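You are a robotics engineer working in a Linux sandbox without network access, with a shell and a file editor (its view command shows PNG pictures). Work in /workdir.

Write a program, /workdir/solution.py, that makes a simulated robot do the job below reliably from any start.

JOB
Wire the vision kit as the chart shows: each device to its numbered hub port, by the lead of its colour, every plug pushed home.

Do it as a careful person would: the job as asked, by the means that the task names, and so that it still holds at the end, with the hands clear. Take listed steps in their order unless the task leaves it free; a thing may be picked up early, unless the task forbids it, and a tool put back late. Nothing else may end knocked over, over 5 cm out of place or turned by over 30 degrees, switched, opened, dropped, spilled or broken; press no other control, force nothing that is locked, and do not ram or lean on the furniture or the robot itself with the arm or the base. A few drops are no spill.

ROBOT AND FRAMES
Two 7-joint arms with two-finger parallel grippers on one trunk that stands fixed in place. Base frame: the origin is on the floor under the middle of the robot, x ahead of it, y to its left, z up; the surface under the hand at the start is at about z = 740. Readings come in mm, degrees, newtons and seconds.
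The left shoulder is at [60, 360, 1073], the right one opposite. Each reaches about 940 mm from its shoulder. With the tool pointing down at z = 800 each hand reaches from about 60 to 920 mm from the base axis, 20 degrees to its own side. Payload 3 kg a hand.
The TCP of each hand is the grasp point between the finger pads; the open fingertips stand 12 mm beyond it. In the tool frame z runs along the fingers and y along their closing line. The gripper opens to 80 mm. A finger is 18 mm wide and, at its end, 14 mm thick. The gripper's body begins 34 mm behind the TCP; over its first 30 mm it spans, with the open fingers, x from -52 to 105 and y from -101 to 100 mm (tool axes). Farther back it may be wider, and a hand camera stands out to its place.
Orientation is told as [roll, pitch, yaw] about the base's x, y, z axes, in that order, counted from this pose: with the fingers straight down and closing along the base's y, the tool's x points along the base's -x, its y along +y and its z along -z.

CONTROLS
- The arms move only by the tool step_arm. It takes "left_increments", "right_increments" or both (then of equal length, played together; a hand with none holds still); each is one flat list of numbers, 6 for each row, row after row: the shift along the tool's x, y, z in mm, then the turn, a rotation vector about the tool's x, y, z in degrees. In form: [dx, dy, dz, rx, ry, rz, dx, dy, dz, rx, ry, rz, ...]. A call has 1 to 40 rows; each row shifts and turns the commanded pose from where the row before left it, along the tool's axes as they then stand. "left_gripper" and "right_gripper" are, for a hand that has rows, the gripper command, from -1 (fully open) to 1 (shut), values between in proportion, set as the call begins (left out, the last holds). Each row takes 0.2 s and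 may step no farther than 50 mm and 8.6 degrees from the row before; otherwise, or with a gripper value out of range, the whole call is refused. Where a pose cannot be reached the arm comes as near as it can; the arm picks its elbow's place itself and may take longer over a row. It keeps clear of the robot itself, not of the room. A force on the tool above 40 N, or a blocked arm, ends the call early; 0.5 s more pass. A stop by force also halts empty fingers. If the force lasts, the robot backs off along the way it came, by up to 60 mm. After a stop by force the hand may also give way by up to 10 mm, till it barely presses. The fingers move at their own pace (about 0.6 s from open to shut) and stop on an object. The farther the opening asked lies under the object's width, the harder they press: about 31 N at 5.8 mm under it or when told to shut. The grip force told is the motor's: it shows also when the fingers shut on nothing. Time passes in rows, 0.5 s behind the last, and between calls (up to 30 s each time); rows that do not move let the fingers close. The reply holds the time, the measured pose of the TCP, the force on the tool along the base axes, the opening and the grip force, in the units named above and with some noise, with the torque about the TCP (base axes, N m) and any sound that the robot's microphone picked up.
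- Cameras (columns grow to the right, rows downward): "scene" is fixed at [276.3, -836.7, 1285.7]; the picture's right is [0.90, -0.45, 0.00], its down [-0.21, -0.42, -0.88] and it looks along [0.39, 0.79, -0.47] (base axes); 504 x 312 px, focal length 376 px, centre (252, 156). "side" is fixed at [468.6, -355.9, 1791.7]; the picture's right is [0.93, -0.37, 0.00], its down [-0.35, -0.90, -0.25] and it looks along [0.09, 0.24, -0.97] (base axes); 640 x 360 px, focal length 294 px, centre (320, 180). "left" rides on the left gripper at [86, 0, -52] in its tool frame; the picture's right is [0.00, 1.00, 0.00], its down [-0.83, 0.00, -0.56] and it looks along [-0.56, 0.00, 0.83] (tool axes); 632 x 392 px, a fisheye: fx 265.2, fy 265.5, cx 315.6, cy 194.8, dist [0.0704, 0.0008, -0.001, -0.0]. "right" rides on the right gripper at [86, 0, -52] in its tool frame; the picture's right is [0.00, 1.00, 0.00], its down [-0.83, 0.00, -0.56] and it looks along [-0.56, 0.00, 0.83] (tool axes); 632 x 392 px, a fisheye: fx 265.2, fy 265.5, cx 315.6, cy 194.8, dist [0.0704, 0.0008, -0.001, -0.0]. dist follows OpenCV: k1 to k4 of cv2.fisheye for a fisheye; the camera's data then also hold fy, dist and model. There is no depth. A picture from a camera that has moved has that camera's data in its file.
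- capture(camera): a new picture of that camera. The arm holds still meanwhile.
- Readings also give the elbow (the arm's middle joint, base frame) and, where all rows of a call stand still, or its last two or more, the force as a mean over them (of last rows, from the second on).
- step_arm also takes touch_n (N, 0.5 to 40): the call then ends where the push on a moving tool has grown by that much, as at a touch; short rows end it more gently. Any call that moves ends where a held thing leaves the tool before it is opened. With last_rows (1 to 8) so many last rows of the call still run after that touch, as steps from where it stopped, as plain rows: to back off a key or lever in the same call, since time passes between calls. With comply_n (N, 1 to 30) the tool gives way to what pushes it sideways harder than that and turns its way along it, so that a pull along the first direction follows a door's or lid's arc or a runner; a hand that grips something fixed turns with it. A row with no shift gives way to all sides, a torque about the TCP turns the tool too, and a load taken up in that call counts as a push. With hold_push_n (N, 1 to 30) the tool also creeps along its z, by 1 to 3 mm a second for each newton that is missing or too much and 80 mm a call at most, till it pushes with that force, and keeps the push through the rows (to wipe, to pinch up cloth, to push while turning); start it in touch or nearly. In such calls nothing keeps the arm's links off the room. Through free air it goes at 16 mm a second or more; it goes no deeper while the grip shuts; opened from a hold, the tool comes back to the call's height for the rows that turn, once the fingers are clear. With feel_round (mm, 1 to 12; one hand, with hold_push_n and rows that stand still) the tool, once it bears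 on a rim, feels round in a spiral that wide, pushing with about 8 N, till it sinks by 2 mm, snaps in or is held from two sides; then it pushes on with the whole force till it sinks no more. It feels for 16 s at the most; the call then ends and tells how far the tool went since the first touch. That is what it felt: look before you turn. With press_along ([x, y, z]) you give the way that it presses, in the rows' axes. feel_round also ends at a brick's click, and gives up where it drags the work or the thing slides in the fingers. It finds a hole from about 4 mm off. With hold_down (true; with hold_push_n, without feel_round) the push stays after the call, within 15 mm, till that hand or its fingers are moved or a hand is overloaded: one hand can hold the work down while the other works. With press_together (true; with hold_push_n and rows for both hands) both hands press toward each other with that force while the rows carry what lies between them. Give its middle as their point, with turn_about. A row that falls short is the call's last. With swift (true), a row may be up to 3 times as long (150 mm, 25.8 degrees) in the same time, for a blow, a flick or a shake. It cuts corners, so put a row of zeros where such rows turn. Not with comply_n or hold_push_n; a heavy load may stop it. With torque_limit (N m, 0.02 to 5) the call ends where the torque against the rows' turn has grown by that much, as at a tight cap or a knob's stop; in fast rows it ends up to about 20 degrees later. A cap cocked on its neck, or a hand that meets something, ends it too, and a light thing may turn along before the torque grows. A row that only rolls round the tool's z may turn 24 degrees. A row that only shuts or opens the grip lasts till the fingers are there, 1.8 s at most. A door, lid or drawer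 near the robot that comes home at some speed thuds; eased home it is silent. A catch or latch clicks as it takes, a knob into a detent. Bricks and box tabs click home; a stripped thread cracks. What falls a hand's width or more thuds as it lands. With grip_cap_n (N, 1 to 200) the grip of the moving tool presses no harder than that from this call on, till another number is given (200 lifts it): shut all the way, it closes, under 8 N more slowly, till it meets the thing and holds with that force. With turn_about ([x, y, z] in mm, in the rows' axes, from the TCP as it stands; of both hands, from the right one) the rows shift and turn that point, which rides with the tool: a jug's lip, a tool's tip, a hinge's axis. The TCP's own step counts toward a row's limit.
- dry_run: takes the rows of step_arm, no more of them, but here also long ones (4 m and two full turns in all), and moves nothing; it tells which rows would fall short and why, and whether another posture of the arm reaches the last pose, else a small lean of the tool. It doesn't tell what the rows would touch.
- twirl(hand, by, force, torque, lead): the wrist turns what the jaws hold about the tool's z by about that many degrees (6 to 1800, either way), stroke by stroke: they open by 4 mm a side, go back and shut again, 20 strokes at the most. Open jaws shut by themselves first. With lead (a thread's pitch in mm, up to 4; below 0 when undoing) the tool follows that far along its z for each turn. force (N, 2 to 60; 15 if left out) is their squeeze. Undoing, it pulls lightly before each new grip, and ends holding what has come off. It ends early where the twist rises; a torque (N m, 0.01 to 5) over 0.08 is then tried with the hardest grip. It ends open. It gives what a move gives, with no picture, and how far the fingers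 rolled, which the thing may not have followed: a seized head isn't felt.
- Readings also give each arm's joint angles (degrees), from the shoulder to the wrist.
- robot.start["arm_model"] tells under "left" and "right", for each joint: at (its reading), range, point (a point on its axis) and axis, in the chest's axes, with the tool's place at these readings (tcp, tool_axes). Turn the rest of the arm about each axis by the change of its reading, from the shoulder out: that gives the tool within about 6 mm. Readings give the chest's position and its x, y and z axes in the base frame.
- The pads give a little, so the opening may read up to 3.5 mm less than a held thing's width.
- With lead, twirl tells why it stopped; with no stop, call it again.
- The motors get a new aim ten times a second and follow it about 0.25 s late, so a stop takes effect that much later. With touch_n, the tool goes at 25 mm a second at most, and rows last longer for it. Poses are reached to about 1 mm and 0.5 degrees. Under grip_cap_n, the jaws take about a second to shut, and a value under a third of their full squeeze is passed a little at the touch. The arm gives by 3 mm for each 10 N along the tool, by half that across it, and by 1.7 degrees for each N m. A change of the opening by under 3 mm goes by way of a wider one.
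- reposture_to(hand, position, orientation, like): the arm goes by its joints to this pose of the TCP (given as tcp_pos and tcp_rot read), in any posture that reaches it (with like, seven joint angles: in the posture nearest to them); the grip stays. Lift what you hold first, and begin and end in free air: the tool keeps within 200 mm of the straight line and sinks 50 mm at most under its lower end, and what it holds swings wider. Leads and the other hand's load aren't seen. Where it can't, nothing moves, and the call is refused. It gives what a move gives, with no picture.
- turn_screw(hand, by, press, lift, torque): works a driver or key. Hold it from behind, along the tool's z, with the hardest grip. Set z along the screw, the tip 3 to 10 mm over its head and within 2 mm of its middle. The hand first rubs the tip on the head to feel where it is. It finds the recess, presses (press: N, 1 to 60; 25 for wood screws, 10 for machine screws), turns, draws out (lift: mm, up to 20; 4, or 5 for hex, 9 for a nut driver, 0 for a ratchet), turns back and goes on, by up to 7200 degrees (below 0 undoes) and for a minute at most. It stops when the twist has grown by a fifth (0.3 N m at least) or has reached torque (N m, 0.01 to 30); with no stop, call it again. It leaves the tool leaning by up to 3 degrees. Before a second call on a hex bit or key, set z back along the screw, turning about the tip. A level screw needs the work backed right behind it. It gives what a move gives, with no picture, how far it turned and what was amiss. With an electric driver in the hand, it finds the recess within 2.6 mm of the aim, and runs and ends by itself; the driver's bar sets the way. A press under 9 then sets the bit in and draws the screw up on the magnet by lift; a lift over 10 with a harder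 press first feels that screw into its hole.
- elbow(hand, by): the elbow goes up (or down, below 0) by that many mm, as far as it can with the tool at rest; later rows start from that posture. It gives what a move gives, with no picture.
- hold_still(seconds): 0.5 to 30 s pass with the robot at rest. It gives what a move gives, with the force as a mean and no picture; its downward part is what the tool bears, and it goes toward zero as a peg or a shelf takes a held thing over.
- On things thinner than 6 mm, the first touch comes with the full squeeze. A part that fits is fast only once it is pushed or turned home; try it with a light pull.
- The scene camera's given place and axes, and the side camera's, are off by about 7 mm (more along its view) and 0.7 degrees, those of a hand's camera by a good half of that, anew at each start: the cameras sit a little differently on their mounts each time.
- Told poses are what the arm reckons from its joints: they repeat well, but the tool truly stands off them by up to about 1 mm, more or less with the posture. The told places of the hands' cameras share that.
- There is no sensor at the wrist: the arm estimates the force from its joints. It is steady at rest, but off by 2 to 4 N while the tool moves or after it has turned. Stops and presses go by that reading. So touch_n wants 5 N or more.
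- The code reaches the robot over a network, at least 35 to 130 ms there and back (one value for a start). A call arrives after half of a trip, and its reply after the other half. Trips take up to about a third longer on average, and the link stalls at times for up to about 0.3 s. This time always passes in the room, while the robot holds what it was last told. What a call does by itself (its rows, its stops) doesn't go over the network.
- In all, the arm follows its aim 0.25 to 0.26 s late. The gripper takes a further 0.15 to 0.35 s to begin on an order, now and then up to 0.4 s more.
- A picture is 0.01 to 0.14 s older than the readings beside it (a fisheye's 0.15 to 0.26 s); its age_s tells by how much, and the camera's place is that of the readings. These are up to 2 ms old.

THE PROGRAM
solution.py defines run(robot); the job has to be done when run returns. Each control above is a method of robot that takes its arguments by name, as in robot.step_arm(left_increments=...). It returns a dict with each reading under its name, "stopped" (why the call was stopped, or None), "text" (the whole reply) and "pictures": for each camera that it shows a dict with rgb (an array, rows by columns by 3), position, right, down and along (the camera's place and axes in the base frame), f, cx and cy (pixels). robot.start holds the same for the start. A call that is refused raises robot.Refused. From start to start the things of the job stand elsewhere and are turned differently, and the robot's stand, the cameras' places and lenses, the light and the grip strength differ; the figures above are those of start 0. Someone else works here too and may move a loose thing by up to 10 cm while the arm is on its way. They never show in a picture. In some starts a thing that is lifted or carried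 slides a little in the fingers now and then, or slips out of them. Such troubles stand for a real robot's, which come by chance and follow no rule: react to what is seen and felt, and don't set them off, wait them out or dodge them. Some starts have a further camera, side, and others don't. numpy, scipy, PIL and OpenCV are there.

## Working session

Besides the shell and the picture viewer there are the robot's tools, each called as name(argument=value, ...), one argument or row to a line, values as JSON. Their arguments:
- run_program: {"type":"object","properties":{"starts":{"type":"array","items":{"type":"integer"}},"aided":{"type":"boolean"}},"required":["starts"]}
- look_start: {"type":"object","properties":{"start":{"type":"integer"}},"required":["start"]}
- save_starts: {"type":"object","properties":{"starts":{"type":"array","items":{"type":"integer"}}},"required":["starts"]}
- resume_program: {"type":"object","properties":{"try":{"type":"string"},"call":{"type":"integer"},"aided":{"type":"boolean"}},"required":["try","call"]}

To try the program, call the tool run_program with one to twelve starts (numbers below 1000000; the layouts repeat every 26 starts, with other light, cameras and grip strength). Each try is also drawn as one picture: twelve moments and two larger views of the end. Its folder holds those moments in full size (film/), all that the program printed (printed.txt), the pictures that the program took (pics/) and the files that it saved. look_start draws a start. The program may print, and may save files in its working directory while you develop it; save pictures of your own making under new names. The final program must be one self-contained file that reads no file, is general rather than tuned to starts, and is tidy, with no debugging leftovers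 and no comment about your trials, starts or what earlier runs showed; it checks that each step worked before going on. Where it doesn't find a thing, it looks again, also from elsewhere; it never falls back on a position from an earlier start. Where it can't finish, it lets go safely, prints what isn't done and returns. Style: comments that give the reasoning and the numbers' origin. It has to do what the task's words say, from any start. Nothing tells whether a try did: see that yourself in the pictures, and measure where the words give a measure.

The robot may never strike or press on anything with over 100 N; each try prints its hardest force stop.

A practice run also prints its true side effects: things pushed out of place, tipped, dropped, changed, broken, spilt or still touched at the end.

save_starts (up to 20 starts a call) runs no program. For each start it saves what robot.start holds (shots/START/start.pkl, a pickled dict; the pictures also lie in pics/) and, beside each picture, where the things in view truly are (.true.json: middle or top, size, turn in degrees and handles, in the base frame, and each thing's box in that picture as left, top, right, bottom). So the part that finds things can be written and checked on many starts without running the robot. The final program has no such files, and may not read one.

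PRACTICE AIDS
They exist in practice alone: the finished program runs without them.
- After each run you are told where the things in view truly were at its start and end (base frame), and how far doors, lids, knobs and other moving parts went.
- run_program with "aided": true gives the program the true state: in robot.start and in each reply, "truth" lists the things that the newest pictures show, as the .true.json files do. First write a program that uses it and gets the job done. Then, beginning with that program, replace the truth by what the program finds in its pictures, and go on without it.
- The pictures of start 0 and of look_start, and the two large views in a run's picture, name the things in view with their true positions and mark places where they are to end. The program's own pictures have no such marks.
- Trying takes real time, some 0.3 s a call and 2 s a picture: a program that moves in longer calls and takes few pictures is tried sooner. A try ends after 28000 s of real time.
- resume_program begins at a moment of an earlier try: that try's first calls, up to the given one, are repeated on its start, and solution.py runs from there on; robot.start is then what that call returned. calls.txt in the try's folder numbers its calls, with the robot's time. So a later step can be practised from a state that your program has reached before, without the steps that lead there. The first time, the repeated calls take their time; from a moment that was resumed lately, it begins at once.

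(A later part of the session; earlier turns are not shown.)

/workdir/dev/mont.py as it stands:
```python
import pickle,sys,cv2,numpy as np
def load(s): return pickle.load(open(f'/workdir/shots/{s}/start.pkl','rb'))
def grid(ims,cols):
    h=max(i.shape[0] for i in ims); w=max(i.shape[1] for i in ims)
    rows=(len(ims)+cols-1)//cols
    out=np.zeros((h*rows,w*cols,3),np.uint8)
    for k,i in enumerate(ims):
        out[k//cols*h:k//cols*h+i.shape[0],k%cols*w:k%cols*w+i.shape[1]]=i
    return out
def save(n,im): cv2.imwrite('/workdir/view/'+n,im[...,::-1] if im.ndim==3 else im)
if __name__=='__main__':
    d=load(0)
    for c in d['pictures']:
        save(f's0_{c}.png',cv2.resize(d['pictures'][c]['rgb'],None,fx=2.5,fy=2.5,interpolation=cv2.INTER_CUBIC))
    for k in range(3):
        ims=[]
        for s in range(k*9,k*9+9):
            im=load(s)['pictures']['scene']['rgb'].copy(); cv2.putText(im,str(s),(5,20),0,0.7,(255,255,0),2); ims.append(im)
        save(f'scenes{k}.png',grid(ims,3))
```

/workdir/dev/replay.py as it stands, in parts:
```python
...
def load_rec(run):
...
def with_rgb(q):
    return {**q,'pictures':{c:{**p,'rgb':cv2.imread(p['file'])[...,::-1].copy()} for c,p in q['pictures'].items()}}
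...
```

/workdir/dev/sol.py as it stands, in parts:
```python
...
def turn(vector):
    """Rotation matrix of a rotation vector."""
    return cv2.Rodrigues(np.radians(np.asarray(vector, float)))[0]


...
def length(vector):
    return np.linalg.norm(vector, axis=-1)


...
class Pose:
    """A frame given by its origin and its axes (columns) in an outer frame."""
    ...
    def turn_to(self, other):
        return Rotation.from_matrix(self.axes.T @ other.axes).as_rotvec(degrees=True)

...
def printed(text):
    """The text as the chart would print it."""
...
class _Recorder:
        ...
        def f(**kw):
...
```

```bash
cd /workdir; for s in 0 1 2 3; do echo == $s; grep -A5 -E 'ACT .* tow' runs/011_start$s/printed.txt | grep -E 'down|grip|!|blocked' | cut -c1-110 | paste - - | head -12; done; cd dev; python3 -c "
from replay import *
st,rec=load_rec('011_start1')
for k in range(169,177):
    n,kw,q=rec[k]
    print(k+1,n,{a:(len(b)//6 if 'incr' in a else b) for a,b in kw.items()}, {a:b for a,b in q.items() if a in('time_s','right_tcp_pos','right_force','right_gripper_width','right_finger_force','stopped')})
"; grep -i 'hardest' -r ../runs/011_start*/*.txt | head
```

```text
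== 0
[194 297s]     down [ 0.3 -0.2  0.2] [-1.9  1.2  0.9]	[195 299s]     grip 2.7 31.1 [-0.1 -0.5  0.1] [-3.1  1.5  4.4]
[232 350s]     down [0.6 0.1 0.1] [ 0.  -0.2  1.3]	[233 352s]     grip 2.7 30.3 [0.5 0.1 0.1] [-0.1 -0.5  0.6]
[271 409s]     down [ 0.2 -0.4  1.1] [0.3 0.2 0.6]	[272 411s]     grip 2.6 31.3 [ 0.2 -0.4  1.1] [-0.3 -0.1  0.7]
[287 434s]     down [ 0.2 -0.6  1.6] [ 0.3 -0.9 -0.6]	[288 435s]     grip 2.6 31.2 [ 0.2 -0.6  1.6] [ 0.4 -1.  -0.4]
== 1
[172 249s]     down [ 0.6 -0.   0.1] [1.2 0.7 1.8]	[173 250s]    ! step_arm None stopped in row 1 (right hand): the force on the tool passed its limit at 40 N (t
[174 251s]     grip 2.9 21.5 [0.5 0.4 0.2] [-0.5 -0.2  0.6]	[212 308s]     down [ 0.1 -0.3  0.2] [-1.5 -1.9  0.7]
[213 309s]     grip 2.9 22.3 [ 0.1 -0.3  0.2] [-1.5 -2.7 -1.1]	[250 359s]     down [ 0.4 -0.9  0.2] [-1.   0.1  1.1]
[251 361s]     grip 2.9 21.7 [ 0.3 -1.   0.2] [-1.3 -0.2 -0.5]	[311 451s]     down [ 0.6 -0.  -0.3] [ 0.  -0.3  1.3]
[312 452s]     grip 3.4 22.0 [ 0.5  0.1 -0.2] [ 0.2 -0.3  1.2]	[357 522s]     down [ 0.4  1.4 -0.2] [-0.2  1.3  1.8]
[358 524s]     grip 2.9 22.0 [ 0.4  1.5 -0.2] [0.4 1.5 0. ]	[373 544s]     down [ 0.5  0.5 -0.1] [-1.1  0.8  3.1]
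[374 545s]    ! step_arm None stopped in row 1 (left hand): the force on the tool passed its limit at 40 N (th	[375 546s]     grip 2.9 22.2 [ 0.5  0.3 -0.1] [-0.9  0.6  0.5]
== 2
[82 122s]     down [0.4 0.3 0.3] [0.3 2.5 1.7]	[83 124s]     grip 2.9 29.2 [0.4 0.4 0.3] [-0.3  0.9  1.1]
[98 148s]     down [0.7 0.3 0.4] [1.8 0.5 1.5]	[99 150s]     grip 2.6 29.2 [0.9 0.2 0.3] [1.1 1.9 4.1]
[132 211s]     down [ 0.7 -0.8  0.3] [-0.6 -0.8  1.4]	[133 213s]     grip 2.6 28.6 [ 0.6 -0.7  0.3] [-2.6 -2.4  2.5]
[164 269s]     down [ 1.  -0.2  0.3] [ 0.8 -0.2  1.2]	[165 270s]    ! step_arm None stopped in row 1 (left hand): the force on the tool passed its limit at 40 N (th
[165 270s]     grip 2.9 29.2 [-0.   0.4  0.7] [-0.5 -1.3  3.3]	[180 295s]     down [ 0.6 -0.1  0.1] [-0.1 -0.7  1.6]
[181 297s]     grip 2.9 28.6 [ 0.9 -0.2  0.1] [ 1.8 -1.9  1.4]	[319 520s]     down [ 0.9 -0.5  0.2] [0.4 1.9 1.5]
[320 522s]     grip 2.9 29.1 [ 0.9 -0.5  0.2] [0.2 1.7 0.9]	[386 621s]     down [ 0.5 -0.7 -0.1] [ 0.5 -1.2 -0.9]
[387 622s]     grip 2.6 28.9 [ 0.5 -0.7 -0.2] [ 0.6 -1.1 -1. ]	[447 710s]     down [0.3 0.5 0.4] [ 1.3 -1.1 -0.5]
[448 712s]     grip 2.6 28.9 [0.2 0.5 0.5] [ 1.7 -0.6 -0.4]	[469 743s]     down [-0.1  0.8  0.3] [0.5 0.8 2.7]
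[470 744s]    ! step_arm None stopped in row 1 (left hand): the force on the tool passed its limit at 40 N (th	[470 744s]     grip 2.6 29.4 [-0.1  1.1  0.2] [1.2 0.6 1.1]
[485 767s]     down [ 0.7 -0.2  0.3] [ 0.8 -0.5  1. ]	[486 769s]     grip 2.6 29.3 [ 0.7 -0.3  0.3] [ 1.  -0.8  0.7]
[501 791s]     down [0.3 0.3 0.4] [1.6 0.1 1.1]	[502 793s]     grip 2.6 29.0 [0.2 0.3 0.4] [ 0.9 -0.8 -1.2]
== 3
[127 181s]     down [ 0.3 -0.2  1.2] [0.  0.4 2.9]	[128 182s]     grip 2.7 30.9 [ 0.8 -0.4  1.5] [ 0.9 -0.5  2.7]
[438 586s]     down [ 1.7 -0.9  0.5] [0.7 0.4 1.8]	[439 587s]     grip 2.7 31.0 [ 2.4 -0.3  0.7] [0.6 0.8 0.9]
[571 752s]    ! step_arm None stopped in row 6 (right hand): the force on the tool passed its limit at 40 N (t	[571 752s]     blocked at [-0.4 -0.5  0.3] [0.3 0.5 0.2]
[571 752s]     down [-0.4 -0.5  0.3] [0.3 0.5 0.2]	[572 753s]     grip 2.7 31.3 [ 0.  -0.4  0.5] [ 0.3 -0.1  0.1]
[696 906s]     down [ 0.2 -0.4  1. ] [-2.1  0.5  2.9]	[697 907s]    ! step_arm None stopped in row 1 (left hand): the force on the tool passed its limit at 40 N (th
[698 909s]     grip 2.7 31.6 [ 0.3 -0.5  1. ] [-0.2  1.4 -0.4]	[736 979s]     down [ 0.5 -0.  -0.2] [ 0.  -0.3  0.8]
[737 980s]     grip 2.7 30.8 [ 0.6 -0.   0. ] [ 0.1 -0.4  0.6]	
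170 capture {'camera': 'right'} {'stopped': None}
171 step_arm {'right_increments': 4} {'stopped': None, 'time_s': 247.1, 'right_tcp_pos': [650.8, -172.9, 773.7], 'right_force': [0.7, 3.7, 0.9], 'right_gripper_width': 31.5, 'right_finger_force': 0.1}
172 step_arm {'touch_n': 9, 'right_increments': 6} {'stopped': None, 'time_s': 248.9, 'right_tcp_pos': [650.9, -172.7, 752.1], 'right_force': [1.2, 0.7, 1.8], 'right_gripper_width': 31.5, 'right_finger_force': 0.0}
173 step_arm {'right_gripper': 1.0, 'right_increments': 3} {'stopped': 'stopped in row 1 (right hand): the force on the tool passed its limit at 40 N (the readings are from after the stop); the commanded pose is now the measured one', 'time_s': 249.9, 'right_tcp_pos': [650.7, -172.5, 752.6], 'right_force': [0.8, -0.3, 0.6], 'right_gripper_width': 26.2, 'right_finger_force': 0.1}
174 step_arm {'right_gripper': 1.0, 'right_increments': 3} {'stopped': None, 'time_s': 251.4, 'right_tcp_pos': [650.8, -172.3, 752.2], 'right_force': [-0.5, -0.2, 0.6], 'right_gripper_width': 2.9, 'right_finger_force': 21.5}
175 step_arm {'right_increments': 11} {'stopped': None, 'time_s': 254.2, 'right_tcp_pos': [604.7, -272.4, 789.6], 'right_force': [-2.5, -0.7, 0.2], 'right_gripper_width': 2.9, 'right_finger_force': 22.0}
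176 step_arm {'touch_n': 8, 'right_increments': 9} {'stopped': None, 'time_s': 256.5, 'right_tcp_pos': [603.9, -273.1, 752.7], 'right_force': [2.6, -0.4, -0.7], 'right_gripper_width': 2.9, 'right_finger_force': 21.8}
177 step_arm {'right_gripper': 0.5, 'right_increments': 3} {'stopped': None, 'time_s': 258.1, 'right_tcp_pos': [604.0, -273.1, 752.7], 'right_force': [3.1, -0.7, -0.6], 'right_gripper_width': 19.9, 'right_finger_force': 0.0}
```

View /workdir/runs/011_start0/film.png

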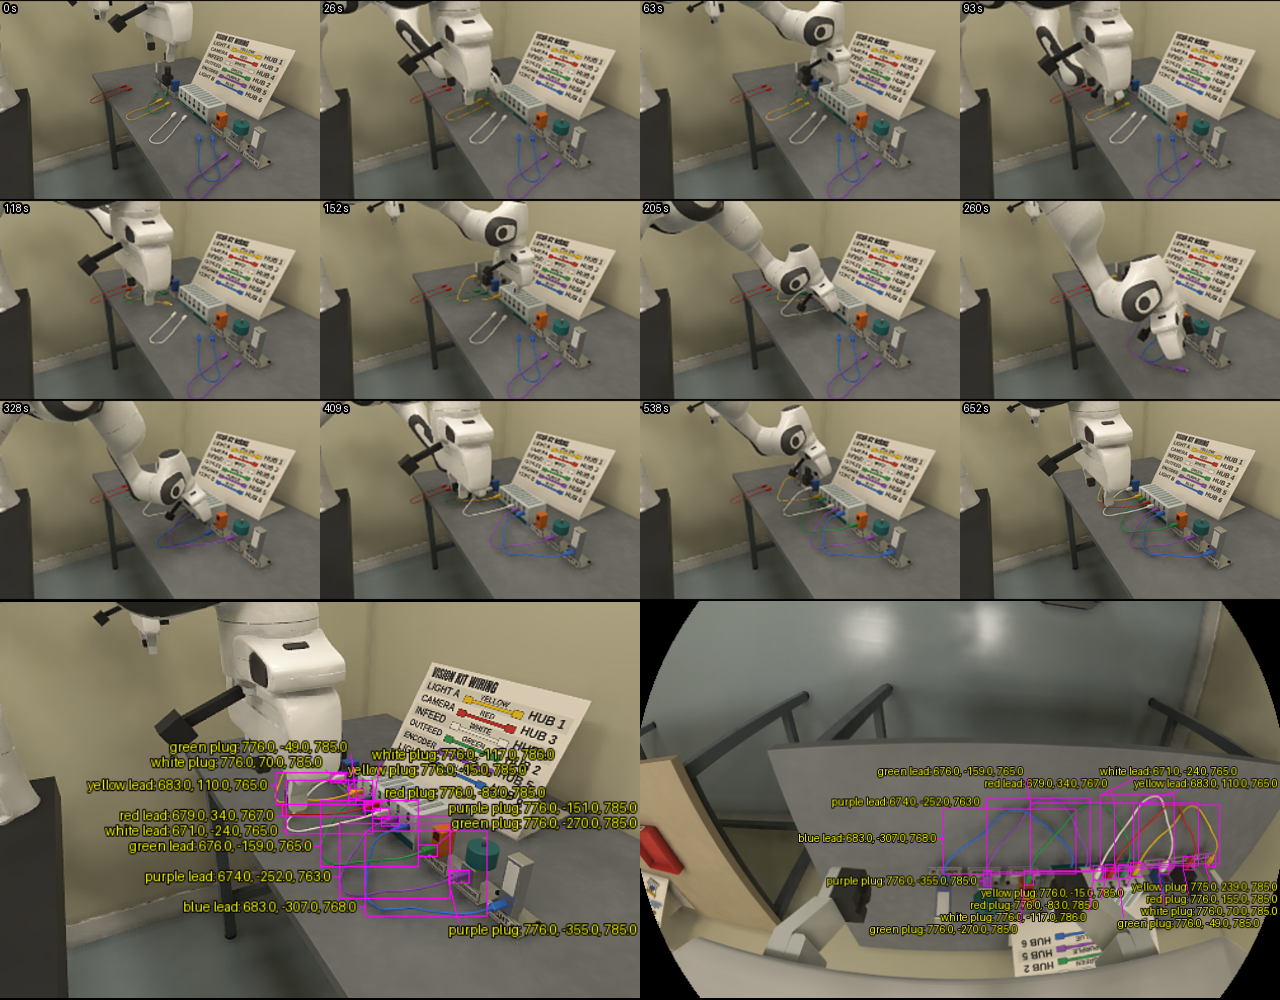

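```bash
cd /workdir/dev; cat > acts.py <<'E'
import sys,glob,cv2,numpy as np
from mont import grid
run=sys.argv[1]; lo=int(sys.argv[2]) if len(sys.argv)>2 else 0; hi=int(sys.argv[3]) if len(sys.argv)>3 else 9999
k=float(sys.argv[4]) if len(sys.argv)>4 else .8
fs=[f for f in sorted(glob.glob(f'/workdir/runs/{run}/act_*.jpg')) if lo<=int(f[-8:-4])<=hi][:12]
ims=[cv2.resize(cv2.imread(f),None,fx=k,fy=k,interpolation=cv2.INTER_AREA) for f in fs]
cv2.imwrite('/workdir/view/acts.png',grid(ims,min(len(ims),3 if len(ims)!=4 else 2)))
E
python3 acts.py 011_start2 0 230
```

```text
(no output)
```

View /workdir/view/acts.png

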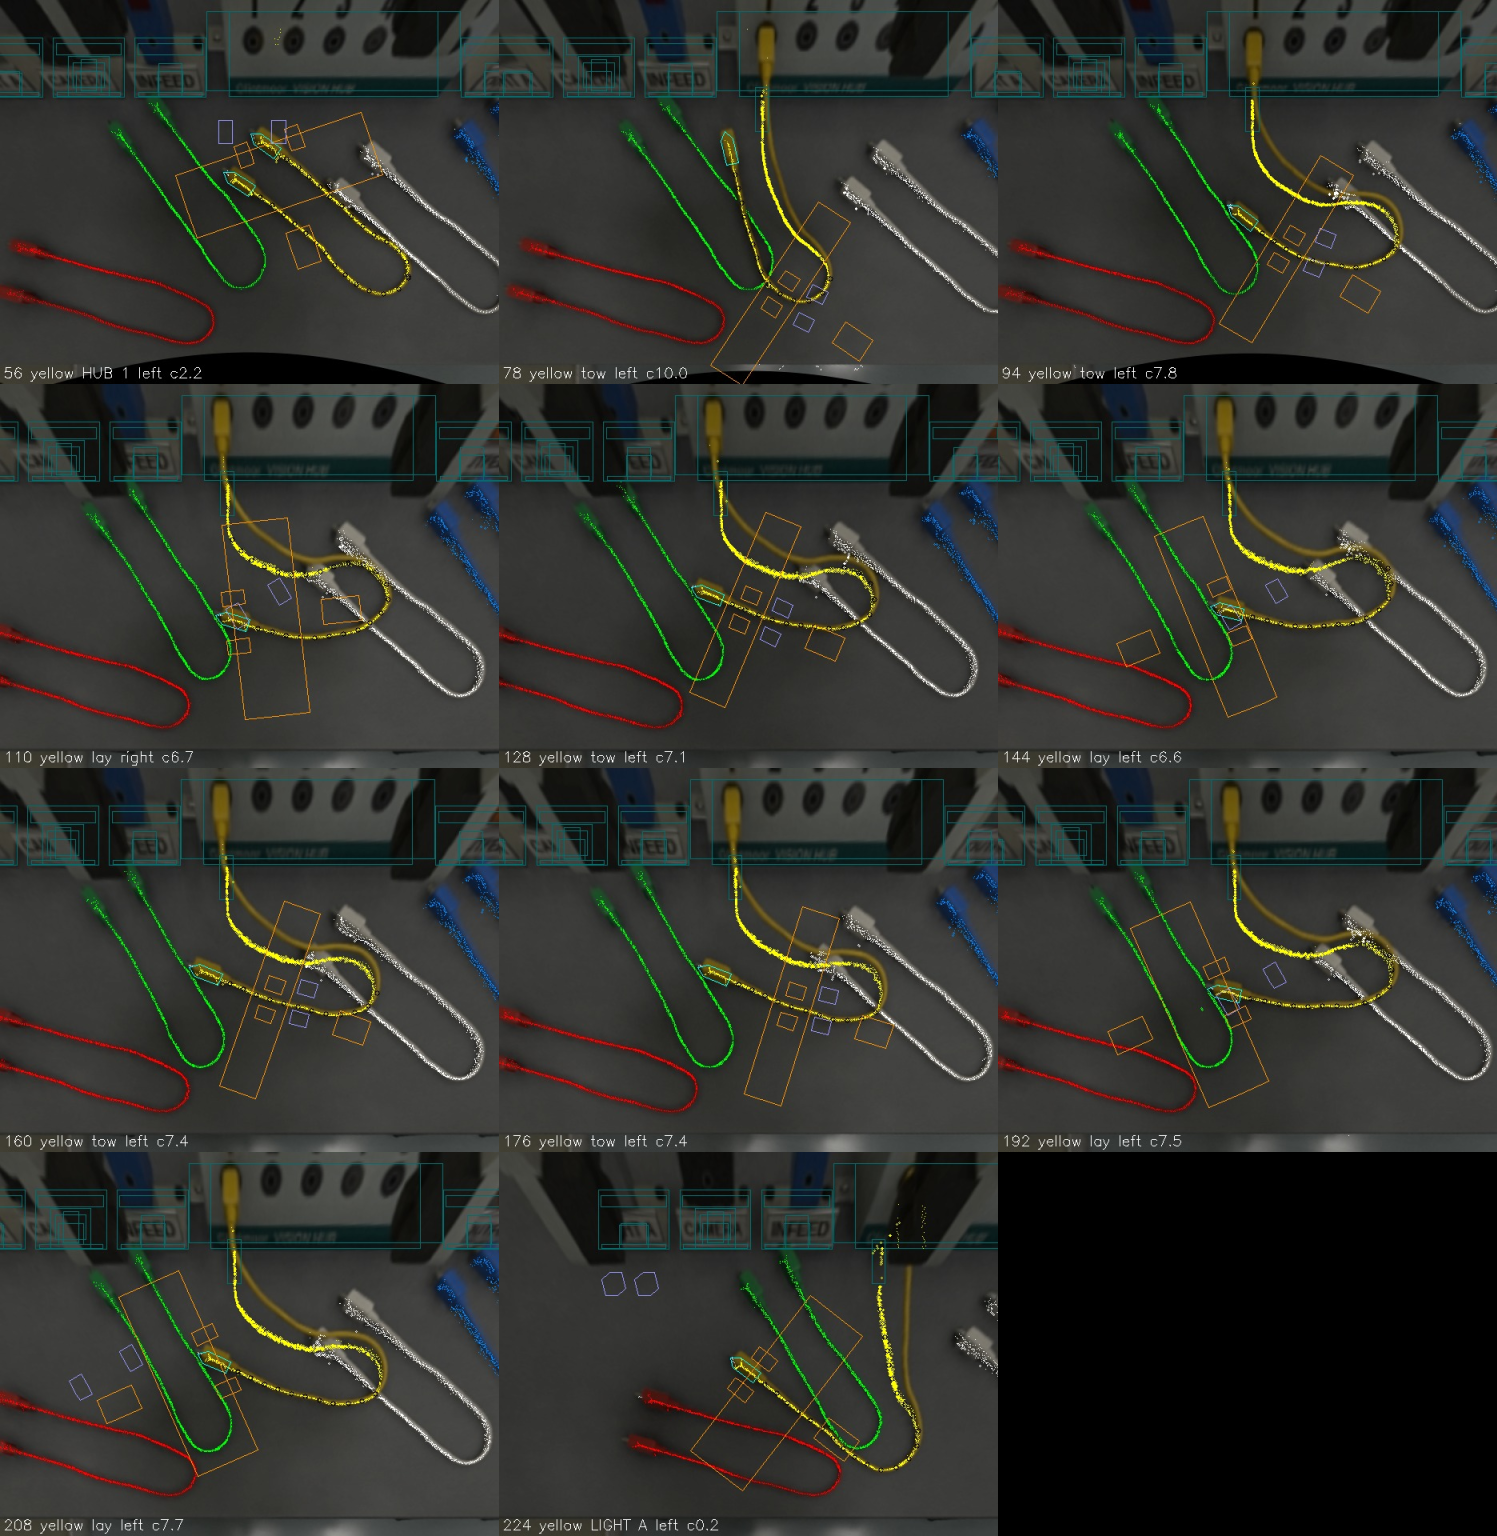

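```bash
cd /workdir/dev; python3 acts.py 011_start2 290 540
```

```text
(no output)
```

View /workdir/view/acts.png

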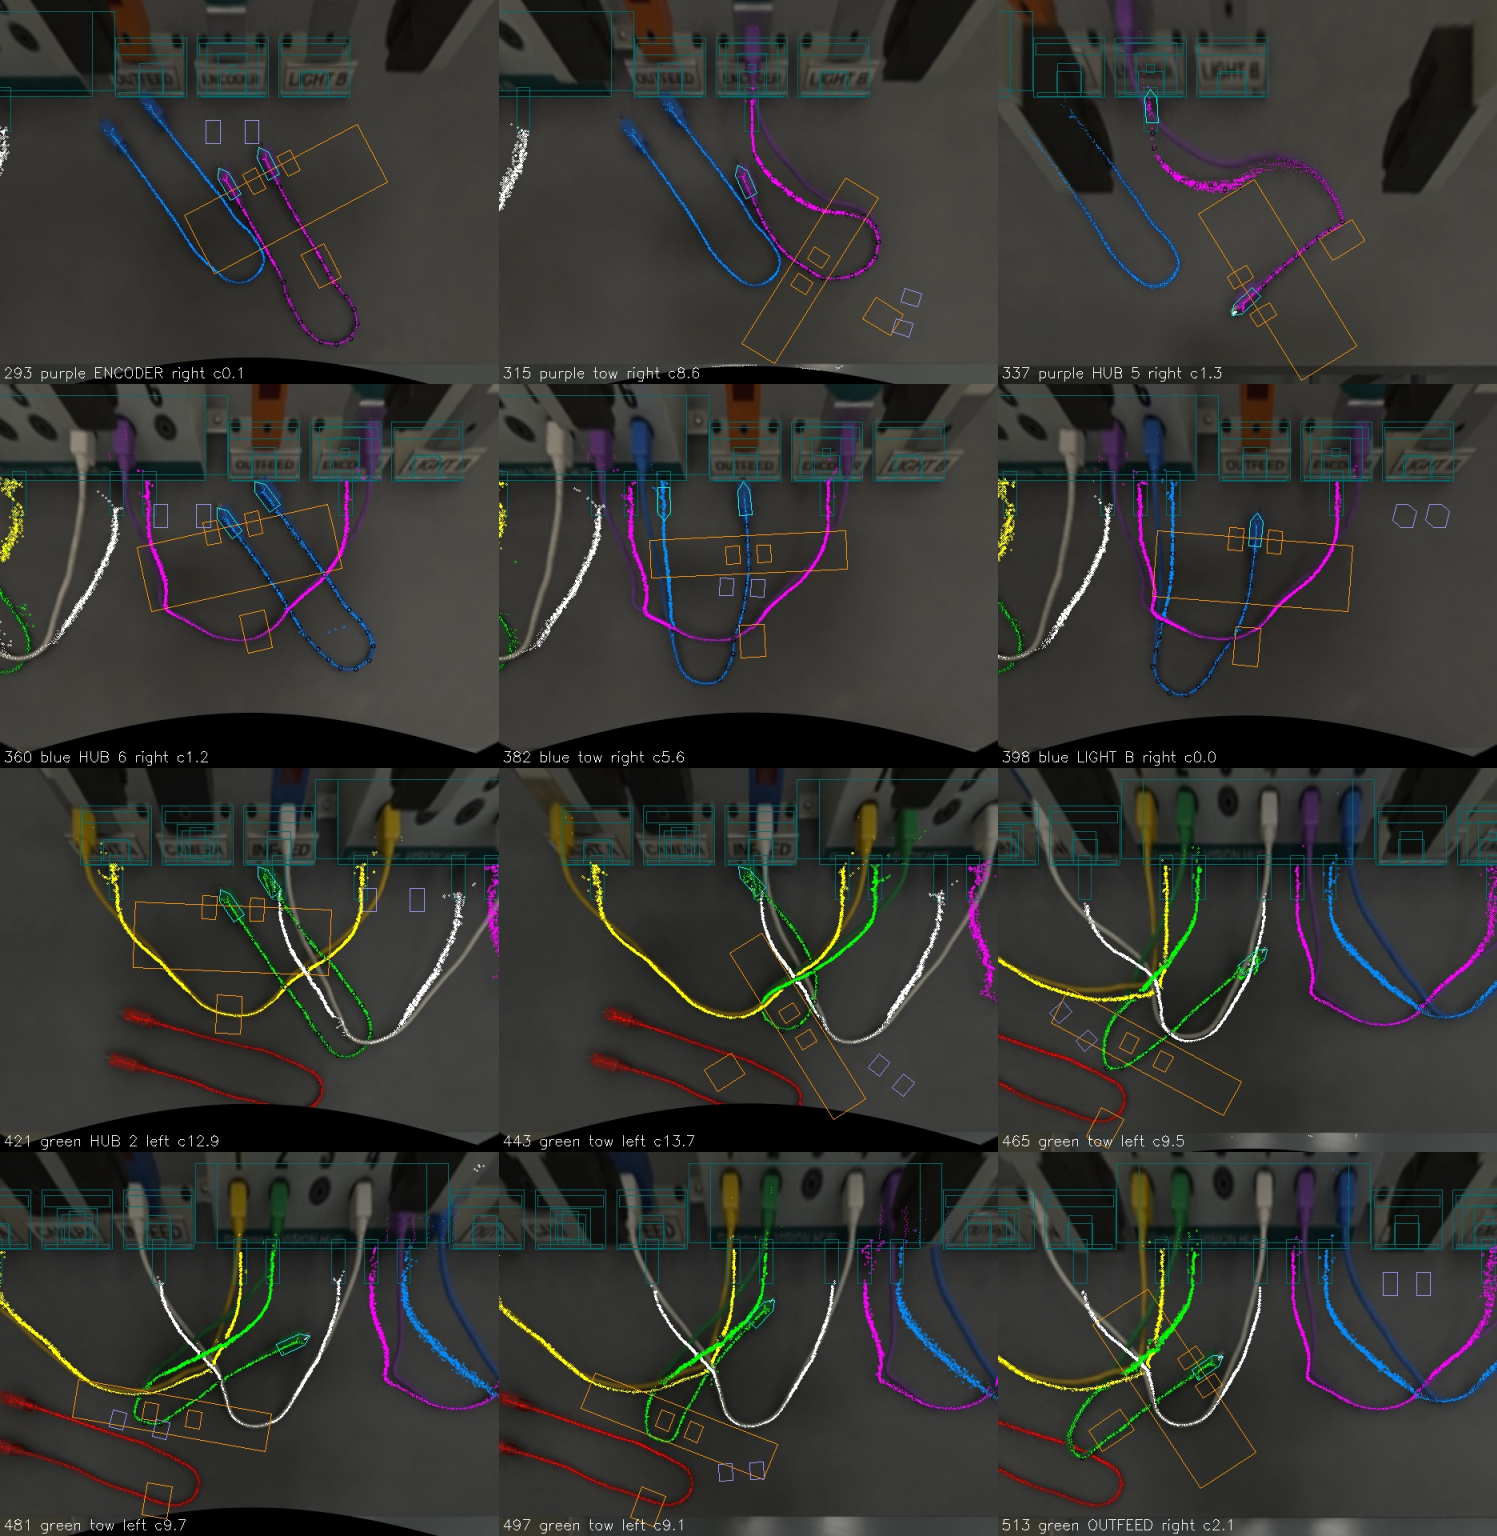

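```bash
cd /workdir/dev; python3 acts.py 011_start3 200 570; sed -n '/ACT 235/,/ACT 434/p' ../runs/011_start3/printed.txt | cut -c1-200 | grep -v order | head -60
```

```text
[235 335s] ACT 235 red lay left c7.0 [ 23.4 404.4  15.4] yaw -88 tilt 25 open 31.04 -> [-89.8 544.4  16.1] -120 z 25.0
[237 340s]     hover 2.85 0.0 0.0
[239 343s]     down [ 0.   0.1 -0.4] [-3.2  2.9  2.3]
[240 345s]     grip 12.5 30.8 [ 0.   0.  -0.4] [-2.7  2.3  0.7]
[251 361s]     fills INFEED 0.0 0.22
[251 361s]     green [(-0.42, -8, 31, 26, -125, -33), (0.46, -21, 50, 42, -171, -20), (0.91, -22, 189, 6, 49, 1), (0.75, -13, 50, 45, 8, 11)] [165, 170]
[251 361s]     plans []
[251 361s] NOPLAN green
[257 369s]     red [(0.96, -90, 557, 6, 122, 0)] [230]
[263 375s]     red [(0.96, -90, 556, 7, 121, 0)] [215]
[269 381s]     red [(0.96, -90, 557, 6, 121, 0)] [225]
[275 387s]     red [(0.87, -90, 557, 6, 121, 1)] [205]
[281 393s]     fills INFEED 0.0 0.22
[281 393s]     red [(1.0, -90, 558, 7, 123, 1), (0.76, 75, 180, 6, -57, 0)] [215, 45]
[287 399s]     red [(1.0, -90, 557, 6, 123, 2), (0.54, 75, 179, 6, -56, 0)] [215, 5]
[287 399s]     plans [(5.3, 'lay', 557), (8.7, 'tow', 557)]
[287 399s] ACT 287 red lay left c5.3 [-88.1 554.   14.8] yaw -57 tilt 12 open 26.0 -> [-87.8 554.   15. ] -120 z 25.0
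[289 404s]     hover 3.04 0.0 0.0
[291 408s]     down [-0.3  1.3 -0.9] [-2.5  0.2  1.5]
[292 409s]     grip 12.5 30.7 [-0.3  1.3 -0.8] [-2.6 -0.2  1.6]
[297 418s]    ! step_arm thud 
[303 426s]     fills INFEED 0.0 0.22
[303 426s]     green [(-0.37, -6, 29, 25, -127, -31), (0.45, -18, 51, 45, -179, -1), (0.93, -22, 189, 6, 49, 2)] [185]
[303 426s]     plans []
[303 426s] NOPLAN green
[309 434s]     red [(1.0, -63, 582, 7, 119, 3), (-1.0, -69, 271, 157, -41, -24)] [235]
[315 440s]     red [(0.96, -62, 581, 6, 117, 1), (0.96, -62, 581, 6, 117, 1)] [235]
[321 446s]     red [(0.96, -62, 581, 6, 118, 2)] [230]
[327 451s]     fills INFEED 0.0 0.22
[327 451s]     red [(0.99, -63, 582, 7, 119, 3), (0.86, 75, 187, 7, -58, 12), (0.87, 76, 186, 7, -52, 2), (0.99, -63, 583, 7, 119, 3)] [360, 35]
[327 451s]     plans [(5.5, 'lay', 582), (8.6, 'tow', 582)]
[327 451s] ACT 327 red lay left c5.5 [-60.8 579.   15.4] yaw 119 tilt 12 open 26.0 -> [-68.1 559.   15. ] 30 z 25.0
[329 458s]     hover 2.96 0.0 0.0
[331 461s]     down [ 0.   2.6 -0.6] [-1.6  1.1 -1.6]
[332 463s]     grip 12.5 31.2 [ 0.   2.6 -0.6] [-1.5  1.7 -1.5]
[343 478s]     fills INFEED 0.0 0.24
[343 478s]     green [(-0.77, -4, 22, 17, -90, -41), (0.4, -17, 50, 45, -179, -1), (0.95, -22, 188, 6, 50, 2)] [170]
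[343 478s]     plans []
[343 478s] NOPLAN green
[349 486s]     red [(1.0, -76, 582, 7, 65, 2)] [360]
[355 492s]     red [(1.0, -76, 582, 6, 66, 2)] [275]
[361 497s]     red [(1.0, -76, 582, 6, 65, 1)] [265]
[367 503s]     fills INFEED 0.0 0.22
[367 503s]     red [(0.95, -77, 582, 7, 66, 1), (0.28, 72, 219, 6, -74, -1), (0.28, 72, 219, 6, -74, -1), (0.89, -77, 582, 7, 65, -3)] [235]
[373 510s]     red [(0.96, -77, 582, 6, 66, 4)] [230]
[379 516s]     fills INFEED 0.0 0.02
[379 516s]     red [(0.05, 75, 215, 3, -21, -25), (0.88, -77, 581, 6, 66, 2), (0.11, 72, 216, 4, -20, -26), (0.88, -77, 581, 6, 66, 2)] [230]
[385 522s]     fills HUB 4 0.0 0.29
[385 522s]     fills INFEED 0.0 0.22
[385 522s]     red [(0.35, 72, 220, 7, -73, 0)] []
[391 529s]     fills HUB 4 0.0 0.0
[391 529s]     fills INFEED 0.0 0.0
[391 529s]     red [(0.05, 69, 225, 6, 96, -1), (0.71, -78, 581, 7, 69, 3), (0.32, -83, 568, 8, -102, -15)] [15]
[398 540s]     red [] []
[404 546s]     fills HUB 4 0.0 0.0
[404 546s]     red [] []
[410 552s]     red [] []
[416 558s]     red [] []
[422 565s]     red [] []
[428 571s]     red [] []
```

View /workdir/view/acts.png

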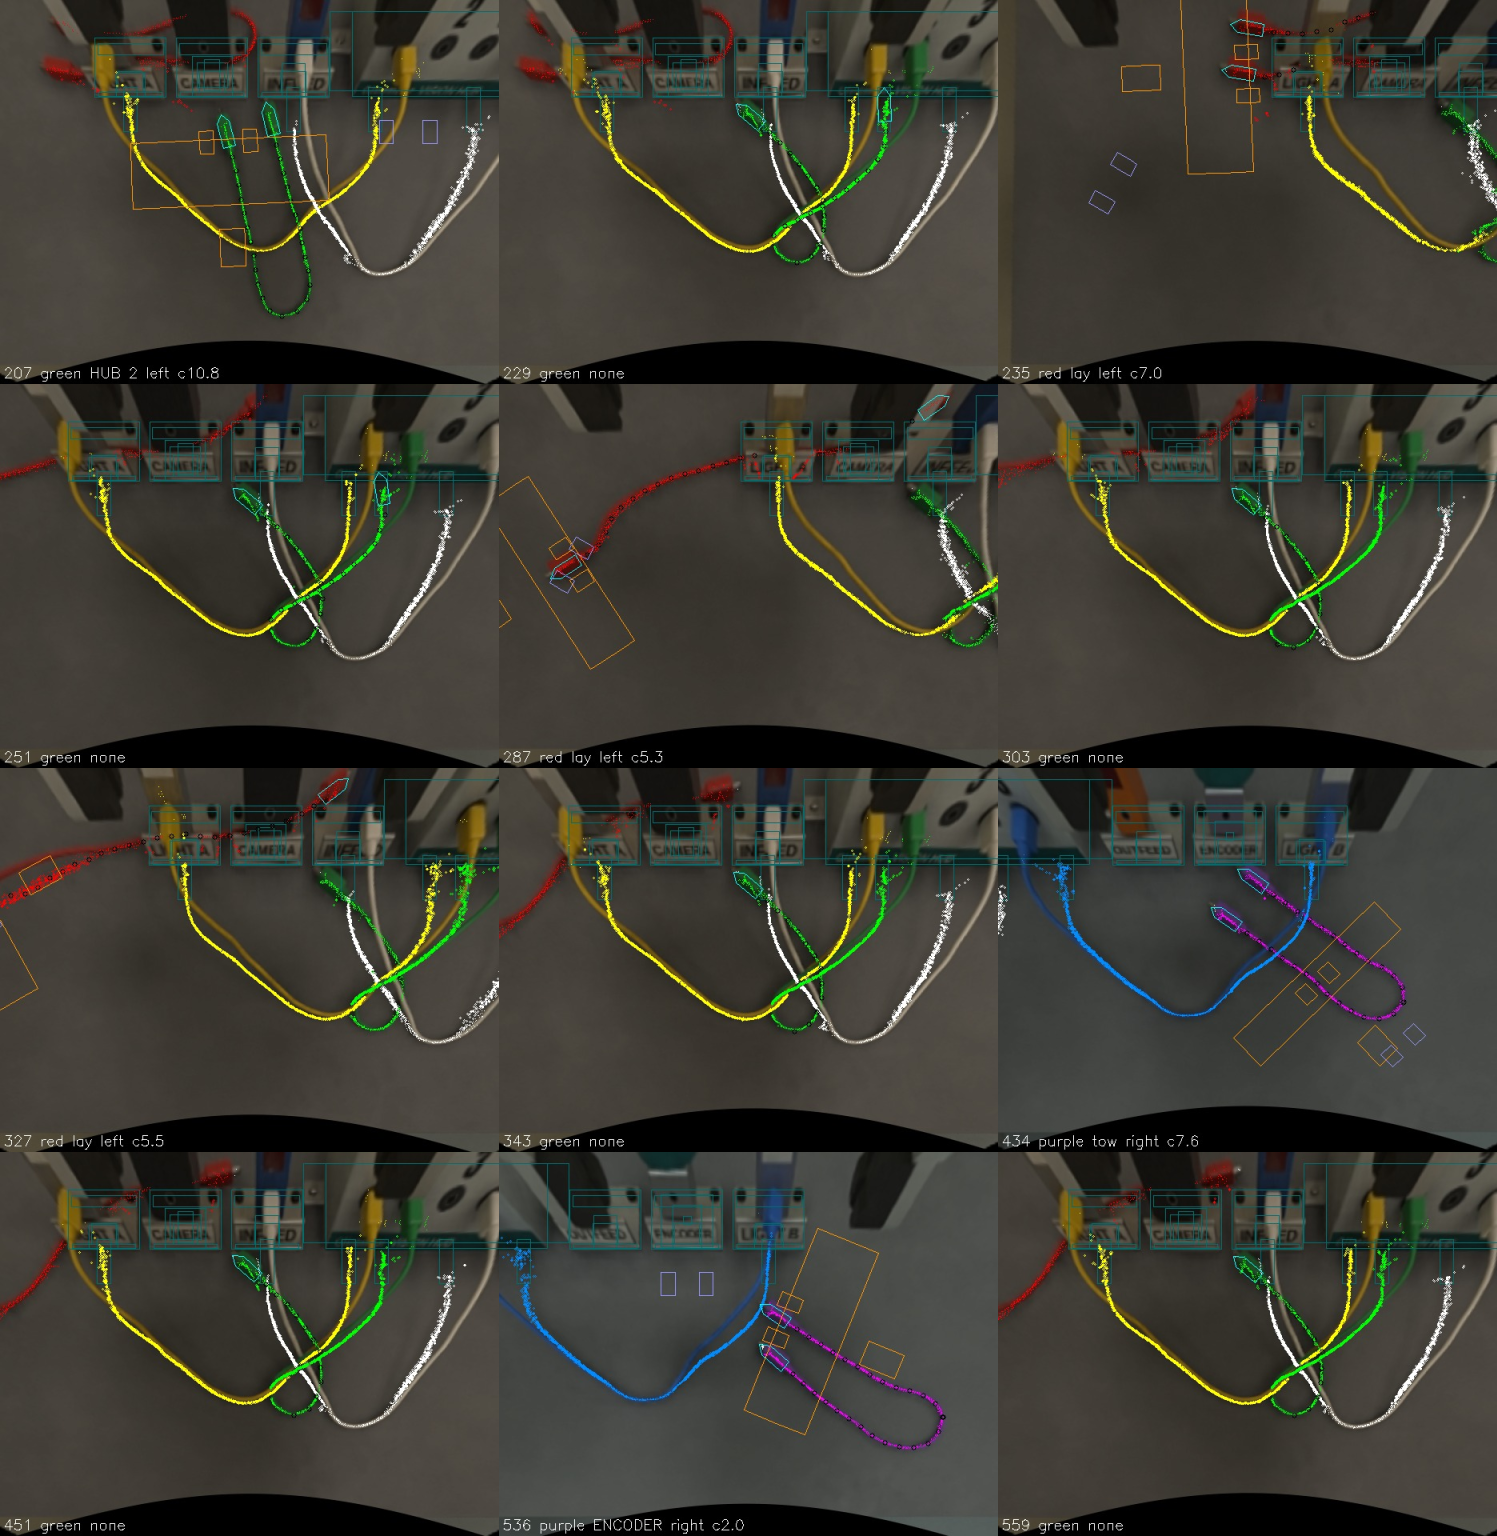

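```bash
cd /workdir/dev; cat > t_move.py <<'E'
from replay import *
import sol as S
from scipy.spatial.transform import Rotation
def told(q,h): return S.Pose(q[h+'_tcp_pos'],Rotation.from_euler('xyz',q[h+'_tcp_rot'],degrees=True).as_matrix()@np.diag([-1.,1,-1]))
out=[]
for s in range(4):
    st,rec=load_rec(f'011_start{s}'); prev=st
    for k,(n,kw,q) in enumerate(rec):
        if isinstance(q,str) or n=='capture': continue
        if n=='step_arm' and not q['stopped'] and 'hold_push_n' not in kw:
            h='left' if 'left_increments' in kw else 'right'
            p=p0=told(prev,h)
            for r in np.reshape(kw[h+'_increments'],(-1,6)): p=p@S.Pose(r[:3],S.turn(r[3:]))
            t=told(q,h); out.append((S.length(p.at-p0.at),S.length(p.at-t.at),S.length(p.turn_to(t)),(t.at-p.at)[2],s,k+1))
        prev=q
out=np.array(out)
for lo,hi in((0,.1),(.1,30),(30,80),(80,200),(200,900)):
    o=out[(out[:,0]>=lo)&(out[:,0]<hi)]
    print(lo,hi,len(o),'pos',np.percentile(o[:,1],[50,90,99,100]).round(2).tolist(),'ang',np.percentile(o[:,2],[50,90,99,100]).round(2).tolist(),'z',np.percentile(o[:,3],[1,10,90,99]).round(2).tolist())
print(out[out[:,1]>3])
E
python3 t_move.py; grep -h ' push ' ../runs/011_start*/printed.txt | cut -c1-110 | awk '{$1="";$2="";print}' | paste - - 
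```

```text
0 0.1 209 pos [0.1, 0.55, 1.21, 2.92] ang [0.0, 0.1, 0.41, 0.5] z [-1.0, -0.1, 0.2, 0.59]
0.1 30 119 pos [0.6, 1.06, 2.09, 2.52] ang [0.1, 0.15, 0.5, 0.55] z [-1.1, -0.52, 0.6, 1.97]
30 80 366 pos [0.7, 1.24, 1.82, 6.74] ang [0.1, 0.3, 0.52, 0.81] z [-1.37, -0.8, 0.6, 1.17]
80 200 738 pos [0.65, 1.07, 1.46, 2.98] ang [0.1, 0.28, 0.42, 0.55] z [-0.98, -0.59, 0.53, 1.09]
200 900 171 pos [0.98, 1.83, 2.73, 3.35] ang [0.18, 0.35, 0.5, 0.61] z [-1.68, -0.83, 0.91, 1.51]
[[423.1   3.3   0.5  -2.7   0.  325. ]
 [ 61.8   6.7   0.8  -4.4   3.  702. ]]
  push [2.2 0.3 1. ] 12.2 [-0.3 0.1 -1.7] [[6.8, 0.2, 0.5]]	  push [ 0.5 -0.4 0.6] 12.1 [-2.8 1.1 -0.5] [[7.0, -0.2, 0.9]]
  push [-0.9 0.3 0.9] 12.1 [-3.2 -0.5 -0.1] [[6.7, 0.2, 1.3]]	  push [-1. 0.1 0.5] 12.1 [-0.8 -0.7 0. ] [[6.1, 0.2, 0.5]]
  push [-0.8 0.3 0.1] 12.1 [-0.3 0.2 -2.2] [[6.9, -0.3, 0.8]]	  push [-0.3 -0. -0.1] 12.1 [-2.9 1. -1.1] [[6.9, -0.1, 0.3]]
  push [ 0.1 -0. 0.1] 12.1 [-0.7 -0.9 -1. ] [[6.9, 0.2, 0.6]]	  push [-2. -0.8 0.7] 12.1 [-2. 1.4 0.1] [[6.9, -0.3, 0.6]]
  push [-2.6 -0. 0.2] 12.1 [-1.7 -0.8 -0.5] [[6.5, 0.2, 0.5]]	  push [0.2 0.1 0.9] 12.1 [0.1 0.3 0.7] [[6.7, 0.1, 0.4]]
  push [-1. -0.3 0.9] 12.1 [-1. 1.1 -1.1] [[7.0, -0.2, 0.7]]	  push [ 1.9 -0.3 -0.4] 12.1 [-3.1 1.1 3.8] [[6.4, -0.1, 0.3]]
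  push [ 0.1 0.3 -0.5] 12.6 [ 2.9 0.7 -3.4] [[6.7, 0.2, 0.4]]	  push [-0.1 0.6 0.9] 12.4 [-0.3 0.1 0.1] [[6.5, 0.4, 0.4]]
  push [0.4 0.4 0.4] 12.4 [ 0.6 1.4 -1.1] [[7.0, -0.2, 0.5]]	  push [7.3 0.4 0.5] 12.4 [-0.6 -0.6 -1.2] [[6.9, 0.0, 0.5]]
  push [ 0.4 0. -0.5] 12.4 [-2.1 0.4 1.7] [[7.0, 0.3, 0.5]]	  push [ 6.3 0. -0.2] 12.6 [-2.1 0.6 0. ] [[6.3, 0.1, 0.3]]
  push [-0.7 0.1 0.4] 12.2 [-2.1 -0.4 1.4] [[7.0, 0.1, 0.3]]	  push [ 0.6 -0.6 0.6] 12.2 [-4.6 1.7 -0.8] [[6.9, -0.4, 0.2]]
  push [-0.8 0. -1.2] 12.6 [-2.3 0.1 -0.6] [[6.4, 0.2, 0.3]]	  push [-0.8 -0.1 -1. ] 12.6 [ 1.1 -1.3 0.4] [[6.6, 0.2, 0.1]]
  push [ 1. 0.1 -0.2] 12.6 [-2. 1.3 0.6] [[6.5, -0.2, 0.4]]	  push [-0. 0.2 0.4] 12.6 [-1.5 -1.4 0.4] [[6.3, -0.4, 0.1]]
  push [4.3 0.2 1.2] 12.2 [-0.7 -1.7 -2.9] [[6.9, 0.0, 0.5]]	  push [1. 1. 0.1] 12.2 [-4.1 -2.1 -0.1] [[6.3, 0.4, 0.4]]
  push [0. 0.1 0.8] 12.0 [-3.4 -0.5 -0.3] [[6.7, 0.1, 1.0]]	  push [ 7.4 0.5 -0.1] 12.2 [-1.5 0.6 0.7] [[6.9, -0.2, 0.3]]
  push [ 1.4 -0. -0.2] 12.2 [-2.5 0.1 2.1] [[6.1, 0.2, 0.5]]	  push [-4.4 0.4 0.1] 12.0 [-2.5 4.3 -0.9] [[7.0, 0.4, 0.4]]
  push [2.5 0.4 1. ] 12.0 [-0.1 0.9 -0.1] [[6.5, 0.4, 0.5]]	  push [-0.7 -0.5 0.2] 12.2 [-0.6 2.3 -1.5] [[6.6, 0.0, 0.4]]
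  push [ 1. 0.2 -0.1] 12.2 [ 1.2 -0.3 -2. ] [[6.8, 0.1, 0.7]]	  push [ 1.1 0.6 -0.5] 12.2 [ 0. -3. -0.9] [[6.4, 0.0, 0.6]]
  push [0.5 0.1 0.2] 12.2 [-2.8 -0.4 -1.5] [[6.1, 0.2, 0.3]]	  push [-1.3 0.4 0.6] 12.0 [-4.7 0.1 -2.8] [[6.9, 0.2, 0.6]]
  push [-0.8 -0.2 1.1] 12.1 [-1.1 0.9 1.3] [[6.8, 0.5, 0.4]]	  push [-0.6 -0.1 1.1] 12.1 [-5.4 1.4 -1.2] [[6.7, 0.1, 0.4]]
  push [-1.5 -0.4 0.4] 12.1 [-2.3 1.3 2.1] [[6.2, 0.0, 0.6]]	  push [-0.7 0. -0.3] 12.1 [-0.3 1.1 1.2] [[6.9, 0.0, 0.3]]
  push [-0.8 -0.3 -0.2] 12.1 [-1.7 1.4 -1.9] [[6.5, -0.2, 0.3]]	  push [-0.4 0.3 0.3] 12.1 [-1.8 -0.6 1.1] [[6.8, 0.1, 0.4]]
  push [-3.2 -0.1 1.2] 12.1 [-1.6 -0.8 0.5] [[8.3, 1.0, 1.4]]	  push [ 0.5 -0.1 0.7] 12.1 [-1.8 -1.3 -4.4] [[6.8, 0.3, 0.6]]
  push [-1.2 0.1 1.1] 12.1 [-1.6 -0.9 -0.5] [[6.9, 0.1, 0.6]]	  push [-0.2 0.2 0.2] 12.1 [-2. -0.3 1.1] [[6.9, 0.1, 0.5]]
```

```bash
cd /workdir/dev; cat > inhand.py <<'E'
from replay import *
from mont import *
import re,sys
ims=[]
for s in (1,2):
    st,rec=load_rec(f'011_start{s}')
    txt=open(f'/workdir/runs/011_start{s}/printed.txt').read()
    for m in re.finditer(r'\[(\d+) \d+s\]\s+push \[\s*(\S+)',txt):
        k=int(m[1]); n,kw,q=rec[k-2]
        im=with_rgb(q)['pictures'][kw['camera']]['rgb'][30:190,256:376]
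        im=cv2.resize(im,None,fx=1.6,fy=1.6,interpolation=cv2.INTER_CUBIC); cv2.putText(im,f'{s}:{k} {m[2]}',(2,250),0,.5,(255,255,0),1); ims.append(im)
save('inhand.png',grid(ims,8))
E
python3 inhand.py
```

```text
(no output)
```

View /workdir/view/inhand.png

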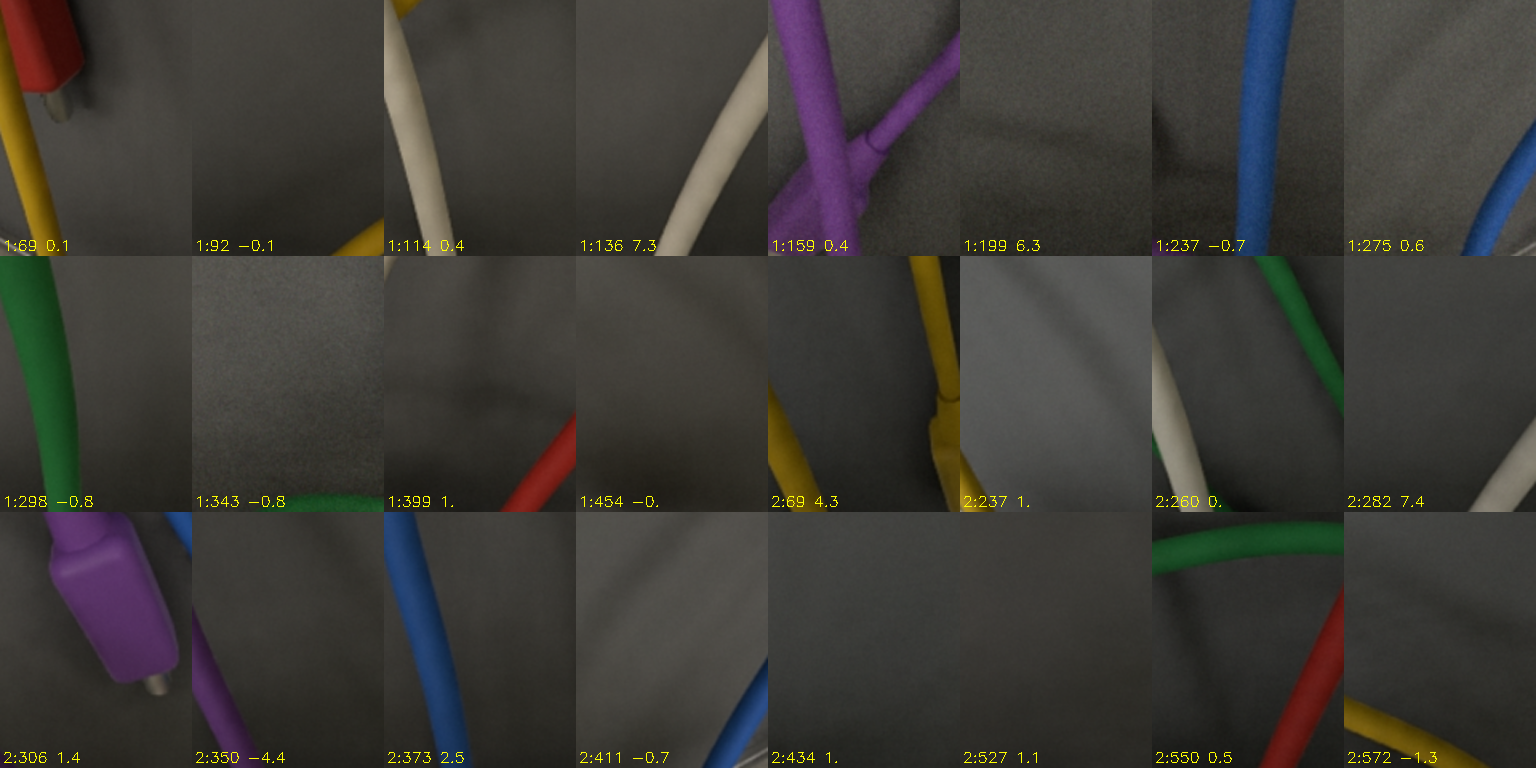

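```bash
cd /workdir/dev; sed -i 's/\[30:190,256:376\]/[250:380,266:366]/; s/fx=1.6,fy=1.6/fx=1.9,fy=1.9/; s/(2,250)/(2,240)/' inhand.py; python3 inhand.py
```

```text
(no output)
```

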